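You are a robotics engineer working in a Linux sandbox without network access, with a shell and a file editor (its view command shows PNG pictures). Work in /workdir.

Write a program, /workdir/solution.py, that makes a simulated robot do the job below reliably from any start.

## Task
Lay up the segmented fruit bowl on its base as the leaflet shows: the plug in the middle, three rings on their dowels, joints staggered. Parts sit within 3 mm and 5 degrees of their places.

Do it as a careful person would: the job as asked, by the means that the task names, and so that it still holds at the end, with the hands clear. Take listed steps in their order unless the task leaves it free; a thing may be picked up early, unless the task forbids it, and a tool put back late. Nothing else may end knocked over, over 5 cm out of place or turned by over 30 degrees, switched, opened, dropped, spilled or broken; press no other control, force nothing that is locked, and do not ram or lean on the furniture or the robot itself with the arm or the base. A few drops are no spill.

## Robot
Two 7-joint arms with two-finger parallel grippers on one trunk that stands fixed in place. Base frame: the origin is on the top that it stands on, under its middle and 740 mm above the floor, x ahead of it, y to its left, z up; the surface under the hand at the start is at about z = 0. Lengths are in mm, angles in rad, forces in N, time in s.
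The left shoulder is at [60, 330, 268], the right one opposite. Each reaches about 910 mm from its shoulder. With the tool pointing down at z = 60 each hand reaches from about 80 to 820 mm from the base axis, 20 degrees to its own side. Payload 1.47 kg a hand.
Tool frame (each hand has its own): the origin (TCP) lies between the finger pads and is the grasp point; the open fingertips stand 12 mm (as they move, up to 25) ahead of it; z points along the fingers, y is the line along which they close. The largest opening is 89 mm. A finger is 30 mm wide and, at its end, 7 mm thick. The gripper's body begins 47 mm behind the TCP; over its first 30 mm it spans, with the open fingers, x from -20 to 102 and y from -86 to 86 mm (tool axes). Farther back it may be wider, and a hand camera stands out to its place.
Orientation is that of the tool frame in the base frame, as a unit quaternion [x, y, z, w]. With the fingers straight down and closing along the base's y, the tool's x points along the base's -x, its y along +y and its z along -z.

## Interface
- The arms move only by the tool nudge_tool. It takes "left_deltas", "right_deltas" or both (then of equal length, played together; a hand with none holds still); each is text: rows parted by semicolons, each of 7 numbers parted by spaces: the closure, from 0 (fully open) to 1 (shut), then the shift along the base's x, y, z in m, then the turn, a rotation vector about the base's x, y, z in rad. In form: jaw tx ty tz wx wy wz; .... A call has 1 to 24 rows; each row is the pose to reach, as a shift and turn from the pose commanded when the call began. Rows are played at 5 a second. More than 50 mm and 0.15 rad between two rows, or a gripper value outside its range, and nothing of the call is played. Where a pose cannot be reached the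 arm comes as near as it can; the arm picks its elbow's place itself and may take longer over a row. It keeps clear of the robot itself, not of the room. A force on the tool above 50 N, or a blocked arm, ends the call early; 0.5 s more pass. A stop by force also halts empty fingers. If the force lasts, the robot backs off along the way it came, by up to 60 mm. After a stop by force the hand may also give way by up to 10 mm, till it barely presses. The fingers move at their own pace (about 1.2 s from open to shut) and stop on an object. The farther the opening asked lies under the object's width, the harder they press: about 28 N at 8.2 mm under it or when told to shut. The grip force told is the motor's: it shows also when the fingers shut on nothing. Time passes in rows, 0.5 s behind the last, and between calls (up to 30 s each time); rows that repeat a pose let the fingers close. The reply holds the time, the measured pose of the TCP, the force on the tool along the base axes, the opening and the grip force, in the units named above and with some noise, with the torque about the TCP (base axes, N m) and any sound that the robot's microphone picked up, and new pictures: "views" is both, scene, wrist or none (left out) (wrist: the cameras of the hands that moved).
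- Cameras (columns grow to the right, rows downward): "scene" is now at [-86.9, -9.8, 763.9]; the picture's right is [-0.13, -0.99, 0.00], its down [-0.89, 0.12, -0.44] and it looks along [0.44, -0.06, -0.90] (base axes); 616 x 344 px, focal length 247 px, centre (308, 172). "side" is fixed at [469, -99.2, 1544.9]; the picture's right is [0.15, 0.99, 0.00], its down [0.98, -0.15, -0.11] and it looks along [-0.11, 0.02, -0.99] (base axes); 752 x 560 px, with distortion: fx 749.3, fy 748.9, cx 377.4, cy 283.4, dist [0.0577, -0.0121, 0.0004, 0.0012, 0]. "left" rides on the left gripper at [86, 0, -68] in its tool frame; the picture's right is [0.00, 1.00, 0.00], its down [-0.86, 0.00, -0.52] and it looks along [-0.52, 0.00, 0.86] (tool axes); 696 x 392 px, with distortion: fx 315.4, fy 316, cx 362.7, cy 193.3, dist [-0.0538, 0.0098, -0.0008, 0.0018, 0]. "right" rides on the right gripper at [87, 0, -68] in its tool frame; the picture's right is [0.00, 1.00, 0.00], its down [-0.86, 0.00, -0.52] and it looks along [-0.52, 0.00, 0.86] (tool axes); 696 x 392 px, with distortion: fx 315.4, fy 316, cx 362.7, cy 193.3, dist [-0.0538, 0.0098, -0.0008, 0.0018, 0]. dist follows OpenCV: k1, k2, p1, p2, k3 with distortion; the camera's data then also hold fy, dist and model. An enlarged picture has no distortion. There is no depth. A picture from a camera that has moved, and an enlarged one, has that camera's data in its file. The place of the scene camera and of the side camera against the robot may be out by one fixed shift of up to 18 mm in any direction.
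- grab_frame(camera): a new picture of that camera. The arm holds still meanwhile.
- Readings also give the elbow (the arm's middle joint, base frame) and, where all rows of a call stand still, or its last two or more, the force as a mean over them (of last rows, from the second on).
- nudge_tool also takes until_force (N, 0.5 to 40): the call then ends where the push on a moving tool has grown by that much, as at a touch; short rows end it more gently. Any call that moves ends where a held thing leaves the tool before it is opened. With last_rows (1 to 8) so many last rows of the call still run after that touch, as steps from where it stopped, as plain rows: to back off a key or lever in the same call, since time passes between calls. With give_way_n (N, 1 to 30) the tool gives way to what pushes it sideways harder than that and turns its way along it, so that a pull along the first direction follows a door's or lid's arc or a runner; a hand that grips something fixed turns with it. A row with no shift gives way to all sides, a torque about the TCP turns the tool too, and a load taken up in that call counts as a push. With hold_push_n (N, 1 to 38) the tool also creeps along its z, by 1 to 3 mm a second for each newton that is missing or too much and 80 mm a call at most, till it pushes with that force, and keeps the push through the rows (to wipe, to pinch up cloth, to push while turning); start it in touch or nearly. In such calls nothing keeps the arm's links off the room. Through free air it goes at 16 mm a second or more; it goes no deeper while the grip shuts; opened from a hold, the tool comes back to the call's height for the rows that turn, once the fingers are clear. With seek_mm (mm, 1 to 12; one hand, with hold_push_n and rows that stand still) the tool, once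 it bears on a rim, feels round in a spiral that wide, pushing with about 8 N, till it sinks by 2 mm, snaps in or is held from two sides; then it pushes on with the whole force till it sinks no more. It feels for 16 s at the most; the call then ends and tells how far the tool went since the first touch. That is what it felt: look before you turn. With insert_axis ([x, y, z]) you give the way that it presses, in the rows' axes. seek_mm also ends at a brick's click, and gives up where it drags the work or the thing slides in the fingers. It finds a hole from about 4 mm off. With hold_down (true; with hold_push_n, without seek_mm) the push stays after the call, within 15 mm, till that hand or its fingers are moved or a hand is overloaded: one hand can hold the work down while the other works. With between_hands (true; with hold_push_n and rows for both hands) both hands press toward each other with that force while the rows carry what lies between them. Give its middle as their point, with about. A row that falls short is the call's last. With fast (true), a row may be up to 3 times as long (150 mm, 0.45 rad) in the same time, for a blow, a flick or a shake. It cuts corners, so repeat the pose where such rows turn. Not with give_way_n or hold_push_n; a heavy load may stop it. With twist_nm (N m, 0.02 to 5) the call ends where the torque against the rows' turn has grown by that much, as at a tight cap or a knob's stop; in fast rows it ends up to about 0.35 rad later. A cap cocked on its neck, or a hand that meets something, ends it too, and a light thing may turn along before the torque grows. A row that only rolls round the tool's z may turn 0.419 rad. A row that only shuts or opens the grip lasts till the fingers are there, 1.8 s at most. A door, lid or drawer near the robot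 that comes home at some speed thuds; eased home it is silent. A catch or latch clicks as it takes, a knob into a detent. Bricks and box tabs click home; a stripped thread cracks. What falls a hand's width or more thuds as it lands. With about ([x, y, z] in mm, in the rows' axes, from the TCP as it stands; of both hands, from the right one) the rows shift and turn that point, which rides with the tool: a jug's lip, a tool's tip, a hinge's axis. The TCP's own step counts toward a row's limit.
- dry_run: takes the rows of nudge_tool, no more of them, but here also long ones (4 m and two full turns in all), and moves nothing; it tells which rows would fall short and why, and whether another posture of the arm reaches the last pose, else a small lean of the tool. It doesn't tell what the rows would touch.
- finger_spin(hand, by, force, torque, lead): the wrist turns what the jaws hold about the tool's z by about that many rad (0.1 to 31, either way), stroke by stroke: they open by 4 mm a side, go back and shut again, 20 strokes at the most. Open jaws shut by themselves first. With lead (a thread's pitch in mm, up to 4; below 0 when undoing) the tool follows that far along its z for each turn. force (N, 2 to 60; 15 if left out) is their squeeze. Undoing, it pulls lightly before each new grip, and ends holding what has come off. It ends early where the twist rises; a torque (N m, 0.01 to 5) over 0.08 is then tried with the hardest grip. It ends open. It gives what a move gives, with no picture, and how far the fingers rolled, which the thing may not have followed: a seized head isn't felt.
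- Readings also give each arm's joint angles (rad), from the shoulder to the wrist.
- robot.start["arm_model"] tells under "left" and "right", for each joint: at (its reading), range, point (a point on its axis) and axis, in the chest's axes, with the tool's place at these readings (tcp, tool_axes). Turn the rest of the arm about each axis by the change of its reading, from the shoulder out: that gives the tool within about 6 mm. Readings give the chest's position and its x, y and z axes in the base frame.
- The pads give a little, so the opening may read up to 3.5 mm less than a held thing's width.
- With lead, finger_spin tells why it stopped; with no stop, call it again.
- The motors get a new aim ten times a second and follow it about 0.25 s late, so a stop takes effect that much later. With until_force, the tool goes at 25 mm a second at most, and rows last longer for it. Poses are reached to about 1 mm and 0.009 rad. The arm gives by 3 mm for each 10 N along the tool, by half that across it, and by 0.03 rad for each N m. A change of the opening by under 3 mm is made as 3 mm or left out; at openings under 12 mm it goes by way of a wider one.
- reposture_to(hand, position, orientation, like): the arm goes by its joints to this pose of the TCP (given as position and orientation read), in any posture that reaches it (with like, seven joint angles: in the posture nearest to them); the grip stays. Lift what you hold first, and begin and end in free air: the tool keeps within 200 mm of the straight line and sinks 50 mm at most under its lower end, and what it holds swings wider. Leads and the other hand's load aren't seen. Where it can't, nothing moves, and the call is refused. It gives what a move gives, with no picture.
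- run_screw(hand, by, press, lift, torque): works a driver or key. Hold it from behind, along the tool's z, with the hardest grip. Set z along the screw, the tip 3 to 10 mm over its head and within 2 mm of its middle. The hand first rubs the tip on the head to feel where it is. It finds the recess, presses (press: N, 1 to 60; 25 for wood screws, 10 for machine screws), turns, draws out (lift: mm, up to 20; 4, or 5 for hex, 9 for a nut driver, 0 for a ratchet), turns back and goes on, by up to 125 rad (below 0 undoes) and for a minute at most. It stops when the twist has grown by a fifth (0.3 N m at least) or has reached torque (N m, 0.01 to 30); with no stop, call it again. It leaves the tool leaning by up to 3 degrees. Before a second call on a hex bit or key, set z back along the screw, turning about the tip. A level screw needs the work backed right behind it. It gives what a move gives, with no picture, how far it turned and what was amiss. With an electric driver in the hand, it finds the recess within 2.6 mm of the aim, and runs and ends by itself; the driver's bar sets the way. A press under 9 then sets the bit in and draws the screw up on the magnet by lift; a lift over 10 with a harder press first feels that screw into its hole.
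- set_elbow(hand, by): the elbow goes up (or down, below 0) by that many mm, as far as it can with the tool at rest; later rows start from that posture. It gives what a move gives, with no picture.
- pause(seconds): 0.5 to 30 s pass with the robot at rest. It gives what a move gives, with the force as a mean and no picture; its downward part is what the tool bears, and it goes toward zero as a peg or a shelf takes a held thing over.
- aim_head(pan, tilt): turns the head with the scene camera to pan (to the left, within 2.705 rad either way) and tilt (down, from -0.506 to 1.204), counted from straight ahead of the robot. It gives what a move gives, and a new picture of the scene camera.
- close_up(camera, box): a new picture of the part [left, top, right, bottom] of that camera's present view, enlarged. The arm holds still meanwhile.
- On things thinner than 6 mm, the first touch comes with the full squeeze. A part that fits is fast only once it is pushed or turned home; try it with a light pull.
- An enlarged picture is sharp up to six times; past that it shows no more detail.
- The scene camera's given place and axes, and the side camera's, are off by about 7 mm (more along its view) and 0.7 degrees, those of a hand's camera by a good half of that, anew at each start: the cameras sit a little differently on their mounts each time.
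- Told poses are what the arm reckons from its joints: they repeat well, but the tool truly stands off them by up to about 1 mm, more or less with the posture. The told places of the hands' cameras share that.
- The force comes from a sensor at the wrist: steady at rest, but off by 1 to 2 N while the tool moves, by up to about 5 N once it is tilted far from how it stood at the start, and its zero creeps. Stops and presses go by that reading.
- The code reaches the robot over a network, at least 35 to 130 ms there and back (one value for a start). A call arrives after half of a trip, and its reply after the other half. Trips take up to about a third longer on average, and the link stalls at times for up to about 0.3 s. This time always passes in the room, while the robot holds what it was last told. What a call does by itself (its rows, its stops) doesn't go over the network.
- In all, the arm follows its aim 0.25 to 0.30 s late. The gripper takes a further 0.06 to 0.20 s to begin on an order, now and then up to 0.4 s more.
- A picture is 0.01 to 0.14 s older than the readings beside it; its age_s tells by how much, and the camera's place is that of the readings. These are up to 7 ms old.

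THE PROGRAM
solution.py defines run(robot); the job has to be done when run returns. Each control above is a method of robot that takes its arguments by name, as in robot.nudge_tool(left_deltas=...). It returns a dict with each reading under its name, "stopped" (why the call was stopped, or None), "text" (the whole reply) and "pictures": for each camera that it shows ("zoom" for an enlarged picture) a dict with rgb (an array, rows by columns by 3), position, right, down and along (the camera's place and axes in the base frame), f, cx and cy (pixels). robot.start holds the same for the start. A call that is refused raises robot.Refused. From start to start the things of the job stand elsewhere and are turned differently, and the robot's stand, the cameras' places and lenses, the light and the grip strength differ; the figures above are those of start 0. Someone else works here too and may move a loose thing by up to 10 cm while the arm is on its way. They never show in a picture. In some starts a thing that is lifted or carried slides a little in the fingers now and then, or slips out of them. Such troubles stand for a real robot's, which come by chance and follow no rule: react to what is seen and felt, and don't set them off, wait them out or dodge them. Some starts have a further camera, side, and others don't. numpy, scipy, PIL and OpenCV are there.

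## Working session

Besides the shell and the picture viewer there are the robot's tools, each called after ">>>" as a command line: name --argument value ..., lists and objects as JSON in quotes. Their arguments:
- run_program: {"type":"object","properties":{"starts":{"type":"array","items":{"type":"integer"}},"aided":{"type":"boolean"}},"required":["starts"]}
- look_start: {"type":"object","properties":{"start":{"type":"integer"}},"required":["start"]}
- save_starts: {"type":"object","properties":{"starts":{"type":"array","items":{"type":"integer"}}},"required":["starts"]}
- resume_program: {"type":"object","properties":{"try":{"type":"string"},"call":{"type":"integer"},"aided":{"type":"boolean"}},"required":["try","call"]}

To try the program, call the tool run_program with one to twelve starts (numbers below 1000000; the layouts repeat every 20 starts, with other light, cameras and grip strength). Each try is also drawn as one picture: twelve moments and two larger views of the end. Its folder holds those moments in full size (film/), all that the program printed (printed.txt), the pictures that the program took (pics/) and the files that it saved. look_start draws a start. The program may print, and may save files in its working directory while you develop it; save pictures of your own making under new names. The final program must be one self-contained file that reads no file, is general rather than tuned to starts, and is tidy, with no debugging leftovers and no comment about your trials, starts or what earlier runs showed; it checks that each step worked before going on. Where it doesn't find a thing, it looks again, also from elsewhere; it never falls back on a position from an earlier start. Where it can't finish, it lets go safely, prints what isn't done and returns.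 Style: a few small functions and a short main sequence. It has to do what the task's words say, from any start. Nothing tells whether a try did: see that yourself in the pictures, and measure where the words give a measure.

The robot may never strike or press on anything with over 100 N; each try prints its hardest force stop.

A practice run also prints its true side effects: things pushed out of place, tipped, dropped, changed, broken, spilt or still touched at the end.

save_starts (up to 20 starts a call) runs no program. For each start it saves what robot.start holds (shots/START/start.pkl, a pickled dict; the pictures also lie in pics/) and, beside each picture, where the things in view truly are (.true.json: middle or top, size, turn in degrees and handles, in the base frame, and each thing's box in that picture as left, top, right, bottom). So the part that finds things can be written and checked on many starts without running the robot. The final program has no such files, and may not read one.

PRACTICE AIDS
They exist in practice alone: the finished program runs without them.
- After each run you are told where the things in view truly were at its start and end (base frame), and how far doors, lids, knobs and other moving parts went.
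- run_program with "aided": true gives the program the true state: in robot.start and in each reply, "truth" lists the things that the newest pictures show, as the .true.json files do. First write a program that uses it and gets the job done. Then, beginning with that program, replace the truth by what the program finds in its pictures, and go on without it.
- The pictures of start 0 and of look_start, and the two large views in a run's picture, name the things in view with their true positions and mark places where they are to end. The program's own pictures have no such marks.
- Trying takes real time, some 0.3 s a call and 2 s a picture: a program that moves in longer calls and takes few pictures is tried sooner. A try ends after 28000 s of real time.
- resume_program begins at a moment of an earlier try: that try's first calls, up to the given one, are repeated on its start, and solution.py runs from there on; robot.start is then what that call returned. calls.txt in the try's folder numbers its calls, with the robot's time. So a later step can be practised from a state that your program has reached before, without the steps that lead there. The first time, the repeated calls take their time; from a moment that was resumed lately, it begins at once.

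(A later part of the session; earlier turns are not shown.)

View /workdir/work/m_side_0.png

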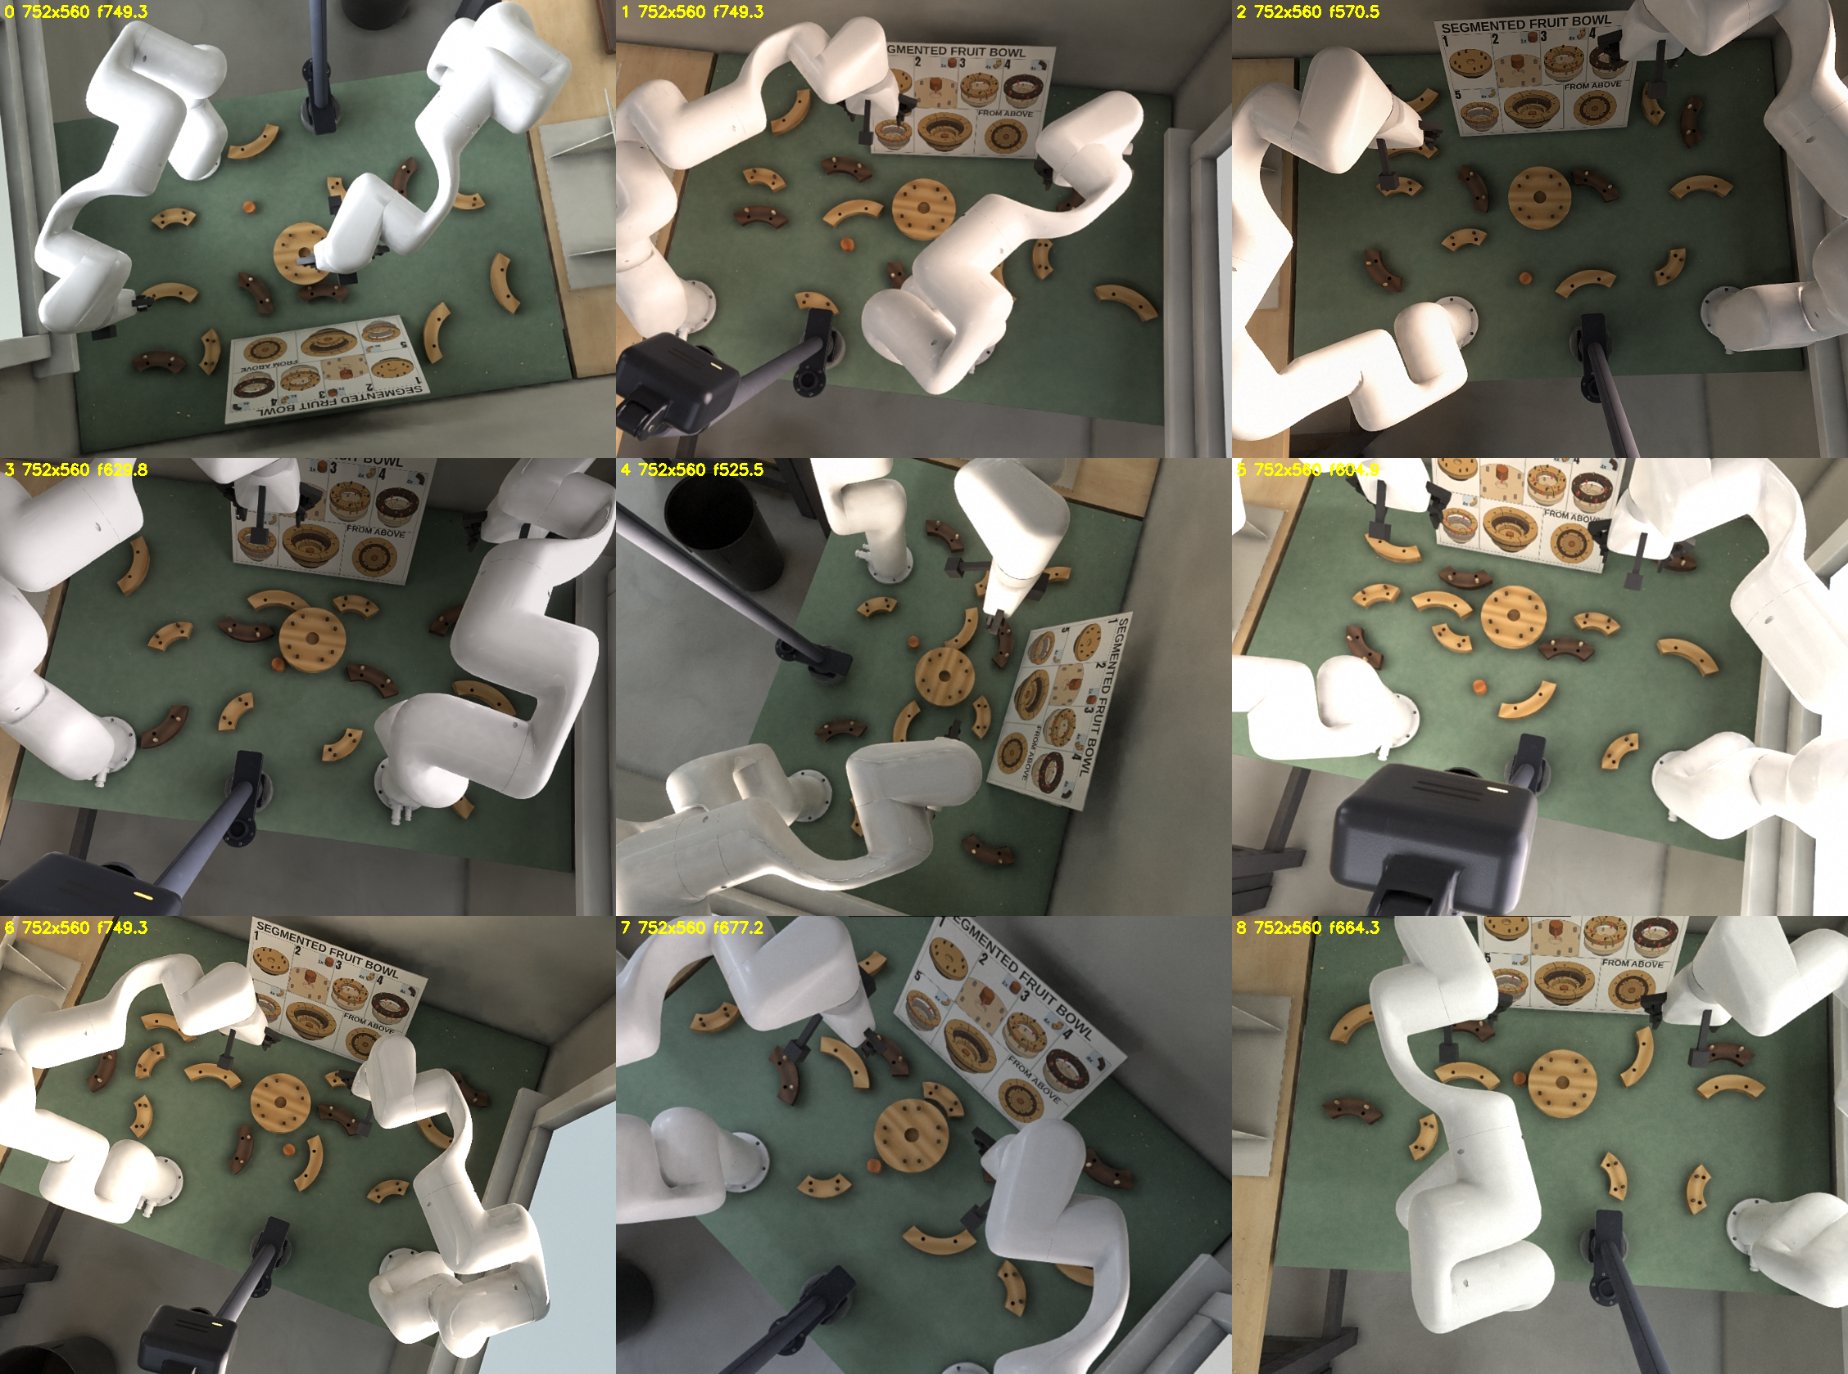

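View /workdir/work/m_left_0.png

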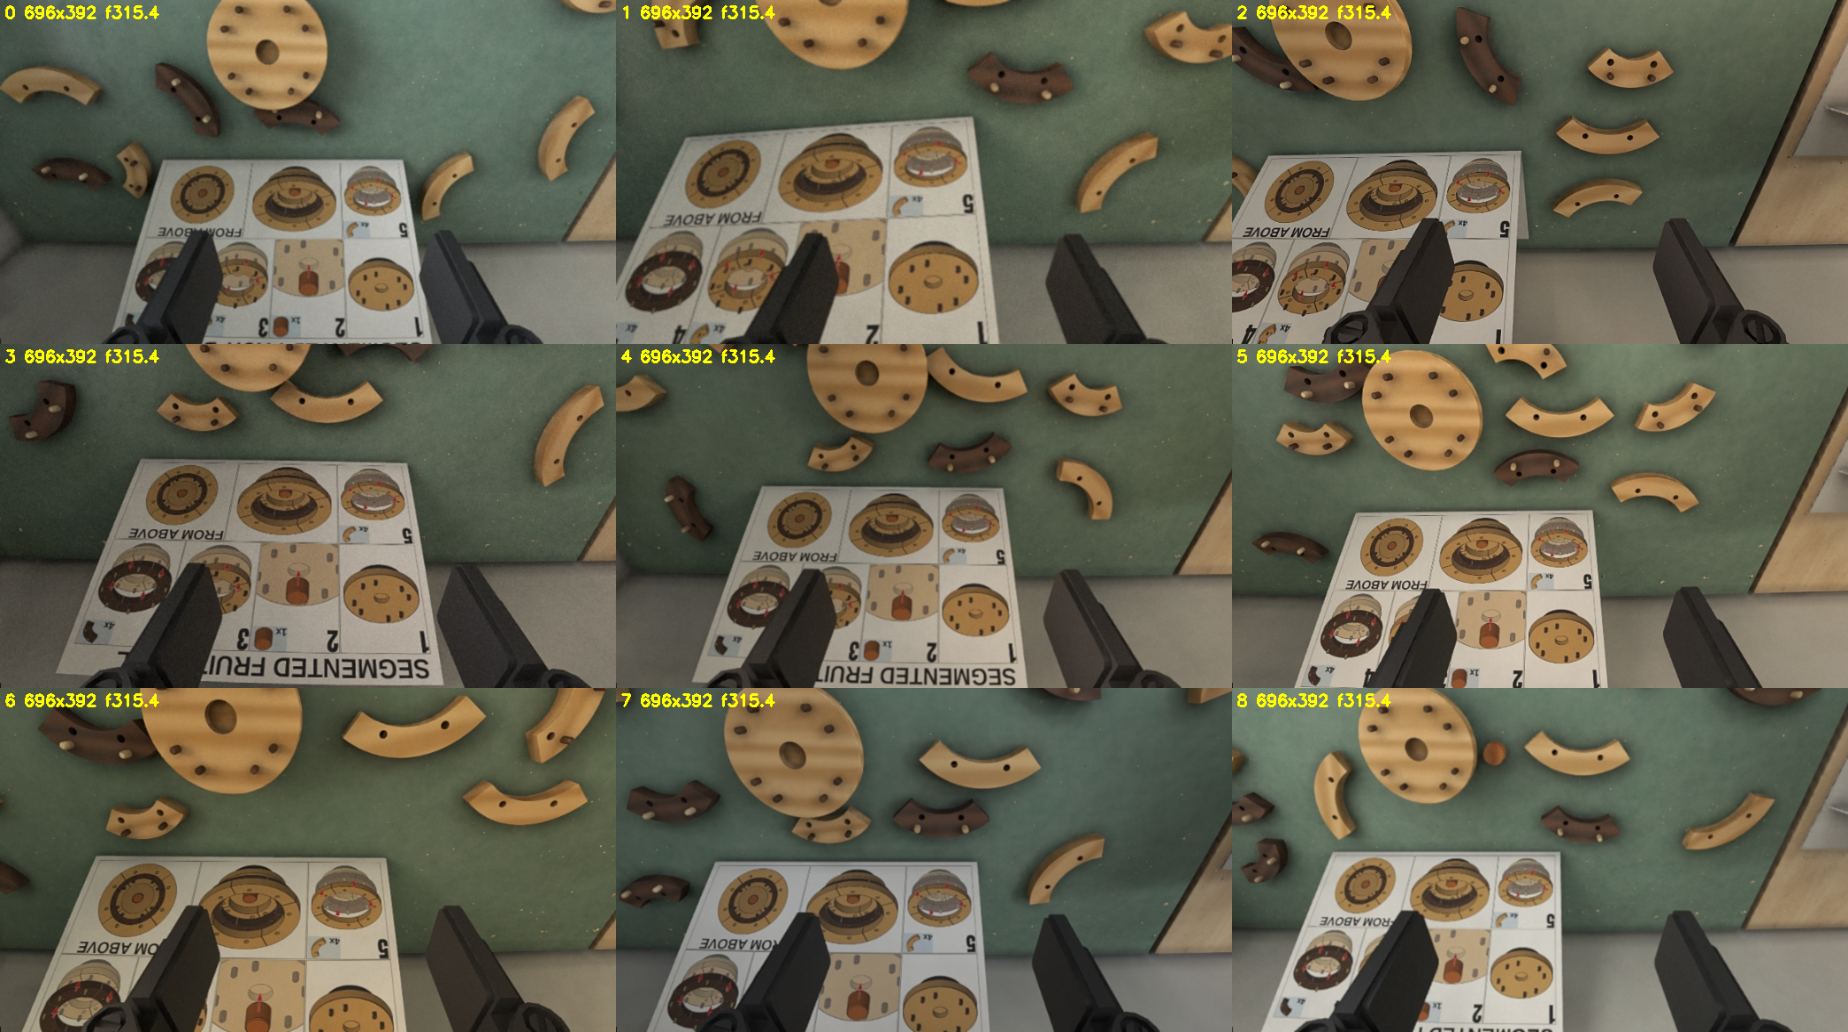

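View /workdir/work/m_scene_1.png

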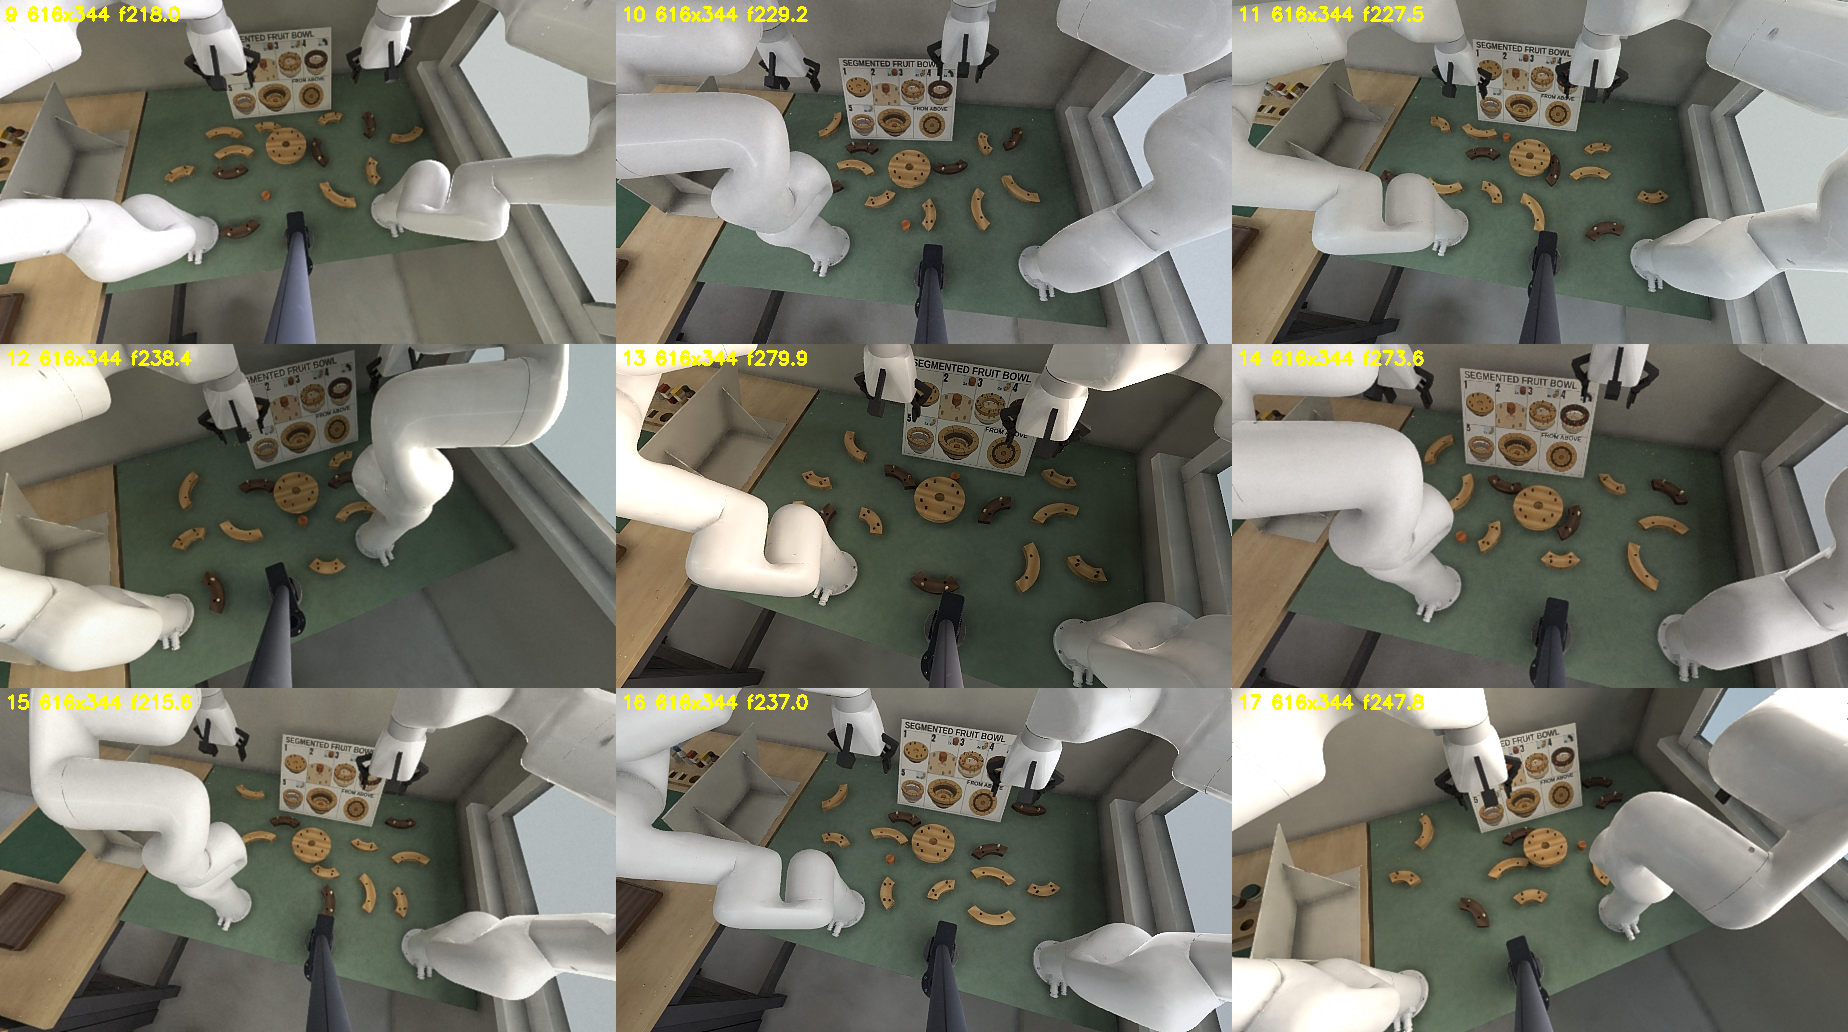

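>>> look_start --start 17

```text
time_s: 0.0
left_position: [317.9, -38.4, 371.9]
left_orientation: [0.0, 1.0, 0.0, 0.0]
left_ft_force: [0.0, 0.0, 0.0]
left_ft_torque: [0.0, 0.0, 0.0]
left_grip_width: 88.7
left_finger_force: 0.1
left_joint angles: [0.761, -0.089, 0.187, 1.726, 0.016, 1.504, -2.196]
left_elbow: [72.0, 305.0, 564.1]
right_position: [152.7, -608.4, 337.5]
right_orientation: [0.001, 1.0, 0.0, 0.001]
right_ft_force: [0.0, 0.0, 0.0]
right_ft_torque: [0.0, 0.0, 0.0]
right_grip_width: 88.7
right_finger_force: 0.1
right_joint angles: [-1.148, -0.632, -0.072, 2.283, -0.04, 1.489, 1.941]
right_elbow: [2.9, -212.1, 535.2]
chest position: [0.1, 0.1, 268.0]
chest axes: [[1.0, -0.0002, 0.0], [0.0002, 1.0, 0.0], [0.0, 0.0, 1.0]]
head pan, tilt: [-0.363, 1.037]
pictures: runs/002_start17/pics/000_scene.png, runs/002_start17/pics/000_right.png, runs/002_start17/pics/000_left.png, runs/002_start17/pics/000_side.png
```

View /workdir/runs/002_start17/pics/000_left.png

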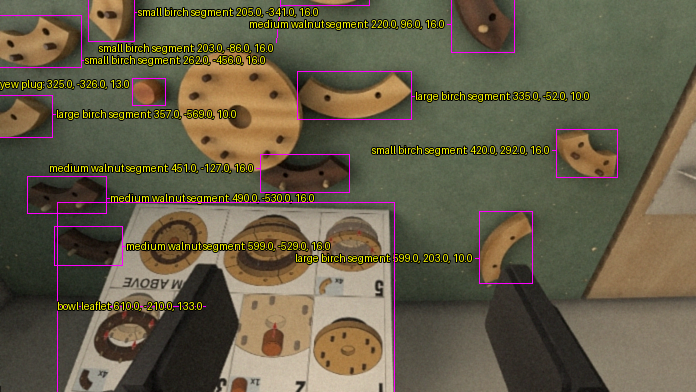

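View /workdir/runs/002_start17/pics/000_side.png

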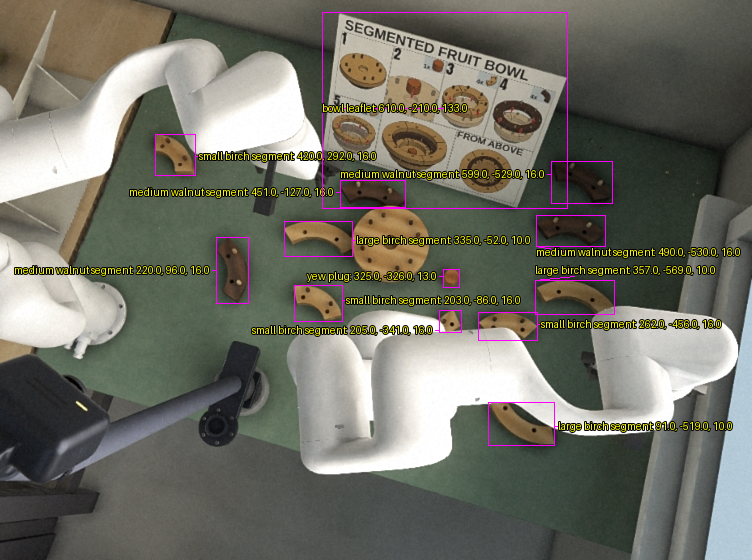

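```bash
cd /workdir; sed -n 121,400p work/all.txt | awk '/---/{printf "\n%s %s: ", $1,$2; next} {gsub(/\.0/,""); s=$0; sub(/\] \[[^]]*\]/,"]",s); gsub(/ +/," ",s); gsub(/ birch segment| walnut segment/,"",s); printf "%s;", s}'
```

```text
--- 8:  bowl leaflet [633, 90, 133] -90 0; large [367, 322, 10] -6 0; large [370, -272, 10] 4 0; large [428, -65, 10] -108 0; large [480, 581, 10] 37 0; medium [271, 574, 16] -6 0; medium [446, -258, 16] 0 0; medium [482, 333, 16] -10 0; medium [555, -260, 16] 40 0; small [134, -201, 16] 82 0; small [152, -20, 16] -71 0; small [152, 228, 16] -103 0; small [218, 408, 16] -107 0; yew plug [364, 203, 13] -142 0;
--- 9:  bowl leaflet [629, 7, 133] -90 0; large [134, -154, 10] 139 0; large [351, -486, 10] -168 0; large [362, 212, 10] 0 0; large [457, 252, 10] -7 0; medium [60, 192, 16] -173 0; medium [280, 228, 16] -179 0; medium [322, -118, 16] 100 0; medium [426, -347, 16] -100 0; small [215, -307, 16] 86 0; small [296, 414, 16] 18 0; small [463, 73, 16] -10 0; small [476, -189, 16] 11 0; yew plug [168, 97, 13] -1 0;
--- 10:  bowl leaflet [602, 170, 133] -87 0; large [228, -148, 10] 98 0; large [314, -293, 10] 143 0; large [353, 316, 10] -8 0; large [549, 469, 10] -109 0; medium [261, 408, 16] -177 0; medium [387, -44, 16] -166 0; medium [445, 315, 16] 2 0; medium [547, -295, 16] -120 0; small [191, 22, 16] -85 0; small [231, 197, 16] -152 0; small [337, 491, 16] 1 0; small [510, -175, 16] 105 0; yew plug [147, 95, 13] 168 0;
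--- 11:  bowl leaflet [621, 154, 133] -89 0; large [154, 59, 10] -55 0; large [195, 400, 10] 179 0; large [332, -123, 10] 11 0; large [454, 338, 10] 175 0; medium [128, -183, 16] 21 0; medium [175, 587, 16] -49 0; medium [327, 14, 16] -88 0; medium [355, 295, 16] 8 0; small [201, 217, 16] -39 0; small [273, -347, 16] -168 0; small [448, -147, 16] 18 0; small [469, 507, 16] -27 0; yew plug [445, 220, 13] 135 0;
--- 12:  bowl leaflet [558, -251, 133] -92 0; large [175, -315, 10] -4 0; large [238, 75, 10] 144 0; large [298, -506, 10] -4 0; large [461, 212, 10] 67 0; medium [83, 197, 16] -85 0; medium [303, -333, 16] -5 0; medium [390, -25, 16] -18 0; medium [472, -603, 16] 55 0; small [33, -147, 16] 159 0; small [182, -490, 16] 151 0; small [278, 238, 16] 15 0; small [389, -352, 16] 15 0; yew plug [204, -130, 13] -122 0;
--- 13:  bowl leaflet [619, 80, 133] -87 0; large [168, 542, 10] -114 0; large [222, -184, 10] -94 0; large [418, -240, 10] 30 0; large [491, 454, 10] 134 0; medium [107, 54, 16] -172 0; medium [189, 421, 16] 103 0; medium [379, -62, 16] 54 0; medium [417, 259, 16] -22 0; small [234, 287, 16] -37 0; small [261, -335, 16] 160 0; small [324, 514, 16] 171 0; small [550, -244, 16] 165 0; yew plug [459, 83, 13] 53 0;
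--- 14:  bowl leaflet [607, 198, 133] -87 0; large [233, -215, 10] 120 0; large [372, 368, 10] -96 0; large [383, -281, 10] 1 0; large [539, 521, 10] 72 0; medium [181, 465, 16] -13 0; medium [335, 0, 16] -105 0; medium [431, 239, 16] 169 0; medium [519, -304, 16] -32 0; small [205, 11, 16] -170 0; small [236, 231, 16] -102 0; small [296, 576, 16] -148 0; small [507, -114, 16] 147 0; yew plug [216, 316, 13] -171 0;
--- 15:  bowl leaflet [619, 85, 133] -90 0; large [210, -136, 10] -78 0; large [351, 336, 10] 20 0; large [393, -287, 10] 10 0; large [584, 457, 10] 171 0; medium [143, 0, 16] -79 0; medium [188, 518, 16] -99 0; medium [457, 249, 16] 8 0; medium [566, -246, 16] -172 0; small [202, -253, 16] -78 0; small [258, 32, 16] -179 0; small [326, 522, 16] 165 0; small [412, -102, 16] 176 0; yew plug [263, 370, 13] 4 0;
--- 16:  bowl leaflet [623, 90, 133] -89 0; large [147, -130, 10] -175 0; large [291, -119, 10] 0 0; large [360, 276, 10] -4 0; large [486, 551, 10] -108 0; medium [172, 453, 16] -81 0; medium [385, -96, 16] 23 0; medium [450, 245, 16] 0 0; medium [620, -224, 16] -179 0; small [141, 211, 16] 107 0; small [197, 41, 16] 47 0; small [280, -287, 16] -160 0; small [292, 467, 16] -1 0; yew plug [263, 241, 13] -164 0;
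--- 17:  bowl leaflet [610, -210, 133] -92 0; large [91, -519, 10] 158 0; large [335, -52, 10] 3 0; large [357, -569, 10] 2 0; large [599, 203, 10] -105 0; medium [220, 96, 16] -63 0; medium [451, -127, 16] 3 0; medium [490, -530, 16] 7 0; medium [599, -529, 16] -18 0; small [203, -86, 16] -15 0; small [205, -341, 16] 83 0; small [262, -456, 16] 12 0; small [420, 292, 16] -30 0; yew plug [325, -326, 13] -46 0;
--- 18:  bowl leaflet [629, 105, 133] -90 0; large [138, -47, 10] 0 0; large [360, -284, 10] -18 0; large [382, 294, 10] 1 0; large [528, 471, 10] 79 0; medium [261, 477, 16] 31 0; medium [371, -75, 16] 6 0; medium [460, 342, 16] 4 0; medium [509, -299, 16] -74 0; small [206, -243, 16] -82 0; small [212, 209, 16] -130 0; small [267, -95, 16] 171 0; small [389, 522, 16] 22 0; yew plug [465, 129, 13] 51 0;
--- 19:  bowl leaflet [629, 107, 133] -90 0; large [151, 97, 10] -106 0; large [360, 342, 10] 176 0; large [384, -260, 10] 35 0; large [570, 442, 10] 6 0; medium [211, 506, 16] 107 0; medium [256, -49, 16] 89 0; medium [471, 278, 16] -1 0; medium [592, -209, 16] 23 0; small [119, -207, 16] 2 0; small [197, 384, 16] 135 0; small [390, 520, 16] 84 0; small [462, -102, 16] 31 0; yew plug [260, 16, 13] 14 0;
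```

```bash
cd /workdir; cat > work/lib0.py <<'E'
import numpy as np, cv2, pickle
from scipy.spatial.transform import Rotation as Rot
DOWN=Rot.from_quat([0,1,0,0])
def ori(yaw,pitch=0,roll=0):
    return Rot.from_euler('z',yaw,degrees=True)*Rot.from_euler('y',pitch,degrees=True)*Rot.from_euler('x',roll,degrees=True)*DOWN
class H:
    def __init__(s,robot,name):
        s.r=robot;s.n=name;s.p=np.array(robot.start[name+'_position']);s.R=Rot.from_quat(robot.start[name+'_orientation']);s.jaw=0
    def go(s,p,R=None,jaw=None,step=40,views='none',**k):
        p=np.array(p,float);R=s.R if R is None else R
        if jaw is not None: s.jaw=jaw
        w=(R*s.R.inv()).as_rotvec();d=p-s.p
        n=int(max(1,np.ceil(np.linalg.norm(d)/step),np.ceil(np.linalg.norm(w)/0.14)))
        done=0
        while done<n:
            m=min(22,n-done)
            rows=[[s.jaw,*(d*(i+1)/n/1000),*(w*(i+1)/n)] for i in range(m)]
            rows.append(rows[-1])
            o=s.r.nudge_tool(**{s.n+'_deltas':';'.join(' '.join('%.6f'%v for v in r) for r in rows)},views=views,**k)
            done+=m
        s.p=p;s.R=R
        print(s.n,'cmd',p.round(1),'got',o[s.n+'_position'],o[s.n+'_orientation'],o['stopped'],o[s.n+'_ft_force'],o[s.n+'_grip_width'],o[s.n+'_joint angles'],o['time_s'])
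        return o
    def look(s,target,dist,yaw,pitch=0):
        R=ori(yaw,pitch)
        cam=np.array(target)-dist*R.apply([-0.516,0,0.8566])
        return s.go(cam-R.apply([86,0,-68]),R)
E
cat work/lib0.py > solution.py; cat >> solution.py <<'E'
def run(robot):
    L=H(robot,'left');Rr=H(robot,'right')
    L.go([330,330,330]);
    o=robot.aim_head(pan=-0.12,tilt=0.8)
    print(o['text'])
    o=robot.close_up(camera='scene',box=[220,90,400,220])
    print(o['text']); print({k:(v if k!='rgb' else v.shape) for k,v in o['pictures']['zoom'].items()})
    L.look([580,-93,120],330,0,-10)
    o=robot.grab_frame(camera='left')
    o=robot.close_up(camera='left',box=[360,0,696,190])
    print(o['text']); print({k:(v if k!='rgb' else v.shape) for k,v in o['pictures']['zoom'].items()})
    o=robot.close_up(camera='left',box=[30,0,366,190])
    L.go([330,-60,330],ori(0))
    for yaw,pitch,d in [(0,0,260),(0,15,260),(-60,0,260),(-120,0,260),(-90,-30,280),(60,0,260)]:
        L.look([350,-93,60],d,yaw,pitch)
        o=robot.grab_frame(camera='left')
        o=robot.close_up(camera='left',box=[363-174,193-98,363+174,193+98])
    print(robot.dry_run(left_deltas='0 0 0 0.1 0 0 0; 0 0.9 0 0.1 0 0 0; 0 0 0 0 0 0 3')['text'])
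E
```

```text
(no output)
```

>>> run_program --starts '[0]'

```text
start 0: the program ran to its end; ended at 25 s after 27 calls; force stops 0; side effects: none; picture: runs/003_start0/film.png
truly, at the start (base frame, mm): yew plug middle [212.0, -213.0, 13.0], turned -13.0 degrees; small birch segment middle [213.0, 23.0, 16.0], turned -59.0 degrees; small birch segment middle [272.0, 319.0, 16.0], turned -22.0 degrees; small birch segment middle [211.0, -404.0, 16.0], turned 179.0 degrees; small birch segment middle [552.0, -357.0, 16.0], turned 79.0 degrees; medium walnut segment middle [204.0, 180.0, 16.0], turned -117.0 degrees; medium walnut segment middle [449.0, -62.0, 16.0], turned 172.0 degrees; medium walnut segment middle [426.0, -226.0, 16.0], turned 120.0 degrees; medium walnut segment middle [558.0, -482.0, 16.0], turned 168.0 degrees; large birch segment middle [587.0, 196.0, 10.0], turned -110.0 degrees; large birch segment middle [493.0, 383.0, 10.0], turned -88.0 degrees; large birch segment middle [52.0, -179.0, 10.0], turned 23.0 degrees; large birch segment middle [397.0, -442.0, 10.0], turned 177.0 degrees; bowl leaflet middle [629.0, -93.0, 133.0], turned -90.0 degrees
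truly, at the end (base frame, mm): yew plug middle [212.0, -213.0, 13.0], turned -13.0 degrees; small birch segment middle [213.0, 23.0, 16.0], turned -59.0 degrees; small birch segment middle [272.0, 319.0, 16.0], turned -22.0 degrees; small birch segment middle [211.0, -404.0, 16.0], turned 179.0 degrees; small birch segment middle [552.0, -357.0, 16.0], turned 79.0 degrees; medium walnut segment middle [204.0, 180.0, 16.0], turned -117.0 degrees; medium walnut segment middle [449.0, -62.0, 16.0], turned 172.0 degrees; medium walnut segment middle [426.0, -226.0, 16.0], turned 120.0 degrees; medium walnut segment middle [558.0, -482.0, 16.0], turned 168.0 degrees; large birch segment middle [587.0, 196.0, 10.0], turned -110.0 degrees; large birch segment middle [493.0, 383.0, 10.0], turned -88.0 degrees; large birch segment middle [52.0, -179.0, 10.0], turned 23.0 degrees; large birch segment middle [397.0, -442.0, 10.0], turned 177.0 degrees; bowl leaflet middle [629.0, -93.0, 133.0], turned -90.0 degrees
ht_position: [421.0, -467.0, 333.1]
right_orientation: [0.001, 1.0, 0.001, 0.0]
right_ft_force: [0.1, 0.0, 0.1]
right_ft_torque: [0.0, 0.02, 0.0]
right_grip_width: 88.9
right_finger_force: 0.0
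right_joint angles: [-1.103, -0.398, 0.6, 2.054, 0.223, 1.424, 2.571]
right_elbow: [53.0, -250.8, 555.1]
chest position: [0.1, 0.1, 268.0]
chest axes: [[1.0, 0.0, 0.0], [0.0, 1.0, 0.0], [0.0, 0.0, 1.0]]
head pan, tilt: [-0.12, 0.799]
2.65 times; it has an f, cx and cy of its own
{'position': array([-61.8, -11.9, 791.2]), 'right': array([-0.1203, -0.9927,  0.    ]), 'down': array([-0.7113,  0.0862, -0.6975]), 'along': array([ 0.6925, -0.0839, -0.7165]), 'f': 652.6, 'cx': 302.7, 'cy': 217.0, 'age_s': 0.022, 'rgb': (344, 616, 3)}
left cmd [459.7 -93.  316.8] got [459.8, -93.6, 316.7] [-0.001, 0.996, 0.002, 0.087] None [-0.1, -0.4, -0.1] 88.9 [0.764, 0.269, 0.122, 1.482, -0.176, 1.286, -2.22] 7.5
1.94 times; it has an f, cx and cy of its own
{'position': array([361.8, -93.5, 367.8]), 'right': array([-0.004 ,  1.    ,  0.0034]), 'down': array([0.7539, 0.0008, 0.6571]), 'along': array([ 0.657 ,  0.0052, -0.7539]), 'f': 610.9, 'cx': 9.2, 'cy': 395.5, 'age_s': 0.023, 'rgb': (390, 696, 3)}
left cmd [330. -60. 330.] got [329.9, -60.0, 330.1] [-0.001, 1.0, 0.0, 0.0] None [0.0, -0.2, -0.1] 88.9 [0.775, -0.017, 0.188, 1.768, 0.003, 1.391, -2.178] 9.4
left cmd [301.8 -93.  214.7] got [301.4, -93.0, 214.7] [-0.001, 1.0, 0.001, 0.0] None [0.1, 0.0, -0.1] 88.9 [0.813, 0.073, 0.244, 1.995, -0.021, 1.077, -2.073] 11.0
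left cmd [343.5 -93.  221.9] got [343.7, -92.9, 221.9] [0.002, 0.992, 0.0, -0.129] None [-0.2, 0.3, -0.2] 88.9 [0.712, 0.267, 0.204, 1.716, 0.155, 1.326, -2.281] 12.4
left cmd [325.9 -51.3 214.7] got [325.4, -50.9, 214.9] [0.5, 0.866, -0.001, 0.002] None [0.2, -0.3, -0.2] 88.9 [-0.417, 0.911, 1.768, 2.016, -0.897, 1.443, -2.567] 16.3
left cmd [374.1 -51.3 214.7] got [356.7, -50.6, 214.1] [0.755, 0.656, -0.003, 0.0] None [0.3, 0.0, -0.1] 88.9 [-0.052, 1.742, 2.213, 1.887, -1.541, 2.227, -3.063] 18.3
left cmd [350.   43.6 179.6] got [332.8, 43.7, 179.3] [0.54, 0.801, -0.214, 0.145] None [0.3, 0.7, 0.2] 88.9 [-0.92, 2.0, 1.969, 2.58, -1.496, 1.62, -2.733] 20.5
left cmd [ 325.9 -134.7  214.7] got [308.3, -134.4, 214.1] [-0.658, 0.753, 0.0, -0.001] None [0.2, -0.1, -0.1] 88.9 [-0.031, 1.131, 1.74, 1.747, -1.108, 1.644, 0.066] 25.2
left hand would fall short: row 2, 3 (row 2: the arm is stretched; short by 688.0 mm and 0.0 rad; another posture of the arm reaches the last pose)
```

```bash
cd /workdir; ls runs/003_start0 runs/003_start0/pics | grep -v json | tr '\n' ' '; cat runs/003_start0/calls.txt | cut -c1-150
```

```text
runs/003_start0: calls.txt film film.png pics printed.txt solution.py  runs/003_start0/pics: 000_left.png 000_right.png 000_scene.png 000_side.png 002_scene.png 003_zoom.png 005_left.png 006_zoom.png 007_zoom.png 011_left.png 012_zoom.png 014_left.png 015_zoom.png 018_left.png 019_zoom.png 021_left.png 022_zoom.png 024_left.png 025_zoom.png 028_left.png 029_zoom.png 1 3.0 s nudge_tool
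2 4.2 s aim_head
3 4.3 s close_up
4 7.5 s nudge_tool
5 7.6 s grab_frame
6 7.7 s close_up
7 7.8 s close_up
8 9.4 s nudge_tool
9 11.0 s nudge_tool
10 11.1 s grab_frame
11 11.1 s close_up
12 12.4 s nudge_tool
13 12.4 s grab_frame
14 12.5 s close_up
15 16.3 s nudge_tool
16 16.4 s grab_frame
17 16.4 s close_up
18 18.3 s nudge_tool
19 18.4 s grab_frame
20 18.5 s close_up
21 20.5 s nudge_tool
22 20.5 s grab_frame
23 20.6 s close_up
24 25.2 s nudge_tool
25 25.3 s grab_frame
26 25.4 s close_up
27 25.5 s dry_run
```

```bash
cd /workdir; cat > work/m.py <<'E'
import sys,cv2,numpy as np
out,cols=sys.argv[1],int(sys.argv[2])
ims=[cv2.imread(f) for f in sys.argv[3:]]
h=max(i.shape[0] for i in ims);w=max(i.shape[1] for i in ims)
g=[]
for i,f in zip(ims,sys.argv[3:]):
    c=np.zeros((h,w,3),np.uint8);c[:i.shape[0],:i.shape[1]]=i
    cv2.putText(c,f.split('/')[-1][:-4],(3,14),0,0.5,(0,255,255),1);g.append(c)
while len(g)%cols:g.append(np.zeros_like(g[0]))
cv2.imwrite(out,np.vstack([np.hstack(g[i:i+cols]) for i in range(0,len(g),cols)]))
E
P=runs/003_start0/pics; python3 work/m.py work/a.png 2 $P/003_zoom.png $P/005_left.png $P/006_zoom.png $P/007_zoom.png;  python3 work/m.py work/b.png 2 $P/011_left.png $P/012_zoom.png $P/018_left.png $P/019_zoom.png $P/024_left.png $P/025_zoom.png
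```

```text
(no output)
```

View /workdir/work/a.png

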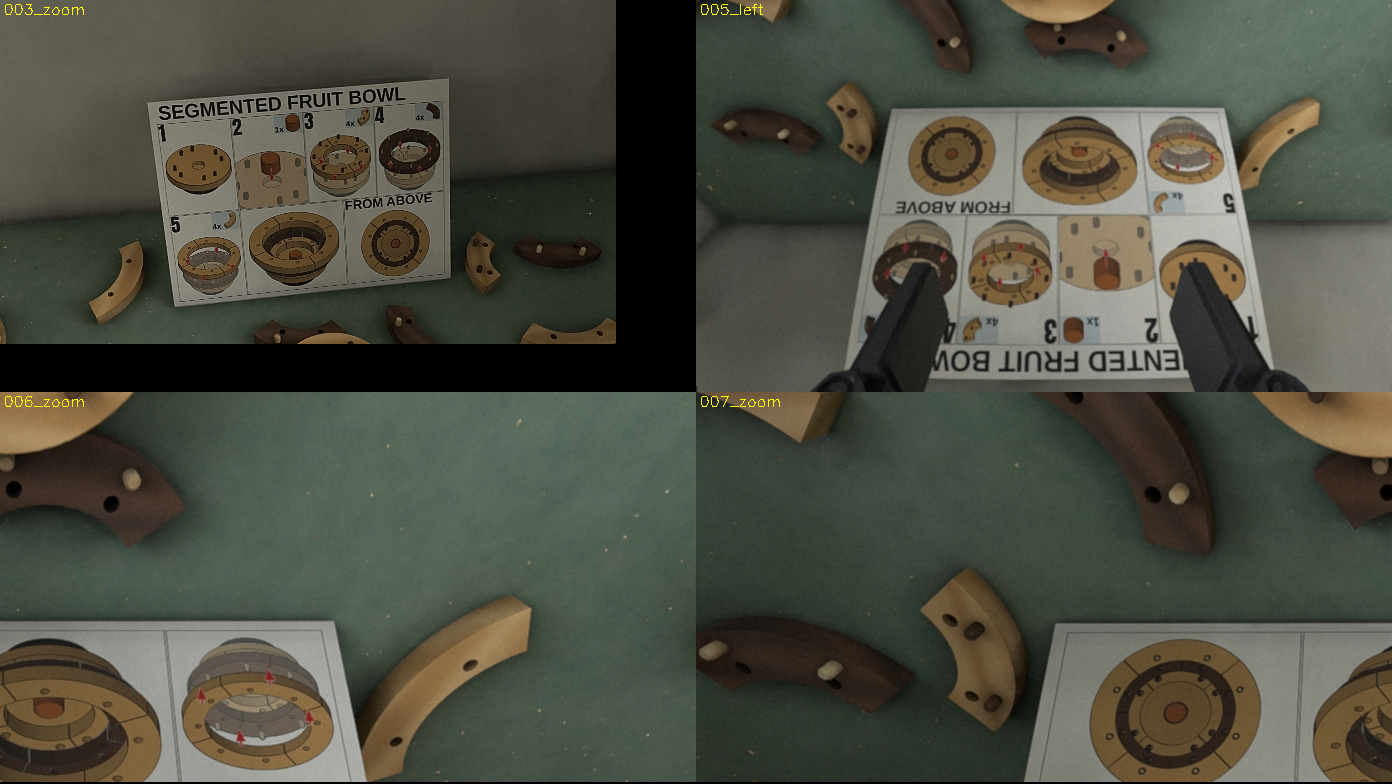

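View /workdir/work/b.png

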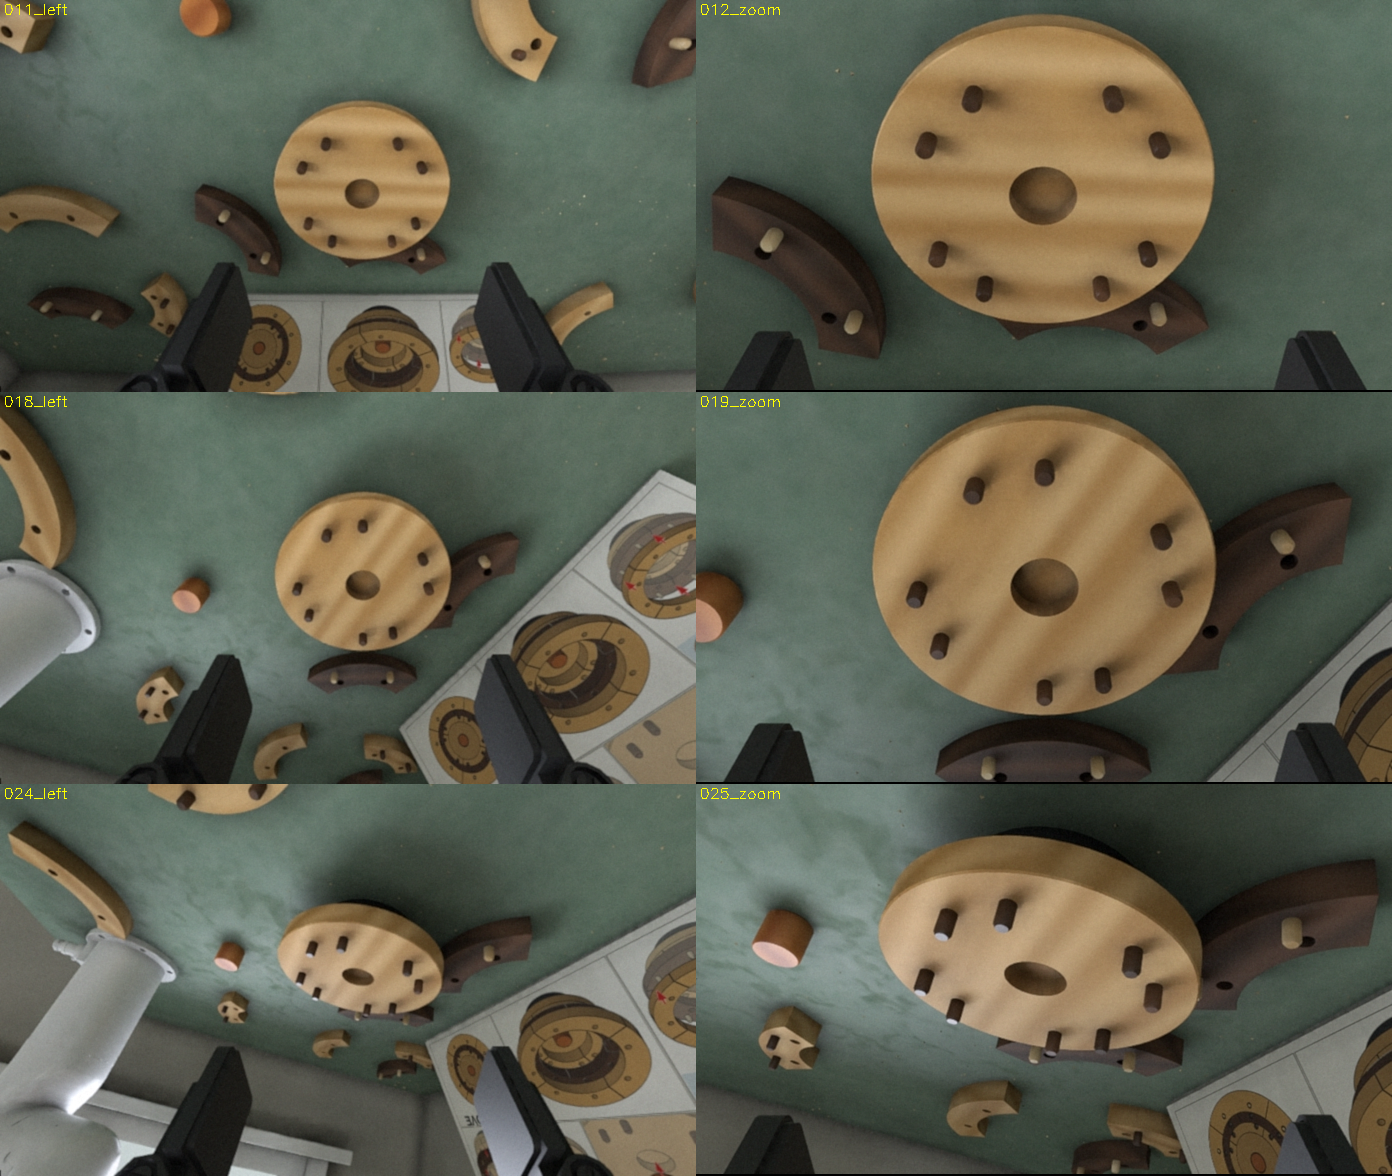

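```bash
cd /workdir; cat work/lib0.py > solution.py; cat >> solution.py <<'E'
def run(robot):
    L=H(robot,'left');Rr=H(robot,'right')
    data=[]
    def zoom(h,tag,half=130):
        o=robot.close_up(camera=h.n,box=[363-half,int(193-half*392/696),363+half,int(193+half*392/696)])
        data.append((tag,o))
    for yaw,pitch,d in [(0,0,230),(45,0,230),(90,0,230),(135,0,230),(180,0,230),(225,0,230),(180,20,230),(90,20,230),(0,-35,300)]:
        L.look([350,-93,60],d,yaw,pitch)
        zoom(L,'base',150)
    L.go([300,0,250],ori(0))
    for tag,t,yaws in [('small',[272,319,20],(90,180,270)),('medium',[204,180,20],(30,120,210)),('large',[493,383,20],(210,120,50)),('plug',[212,-213,20],(90,0))]:
        for yaw in yaws:
            L.go(L.p,ori(130))
            L.look(t,190,yaw,0)
            zoom(L,tag,140 if tag!='plug' else 70)
    L.go([300,100,200],ori(90))
    for j in (0,0.2,0.4,0.6,0.8,1.0):
        L.go(L.p,jaw=j); o=robot.pause(seconds=1); print(j,o['left_grip_width'],o['left_finger_force'])
        o=robot.grab_frame(camera='left'); data.append(('jaw',o))
    o=L.go([300,100,60]); 
    o=L.go([300,100,10],step=3,until_force=4); print(o['text'])
    o=robot.pause(seconds=1); print(o['text'])
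    pickle.dump(data,open('data.pkl','wb'))
E
```

```text
(no output)
```

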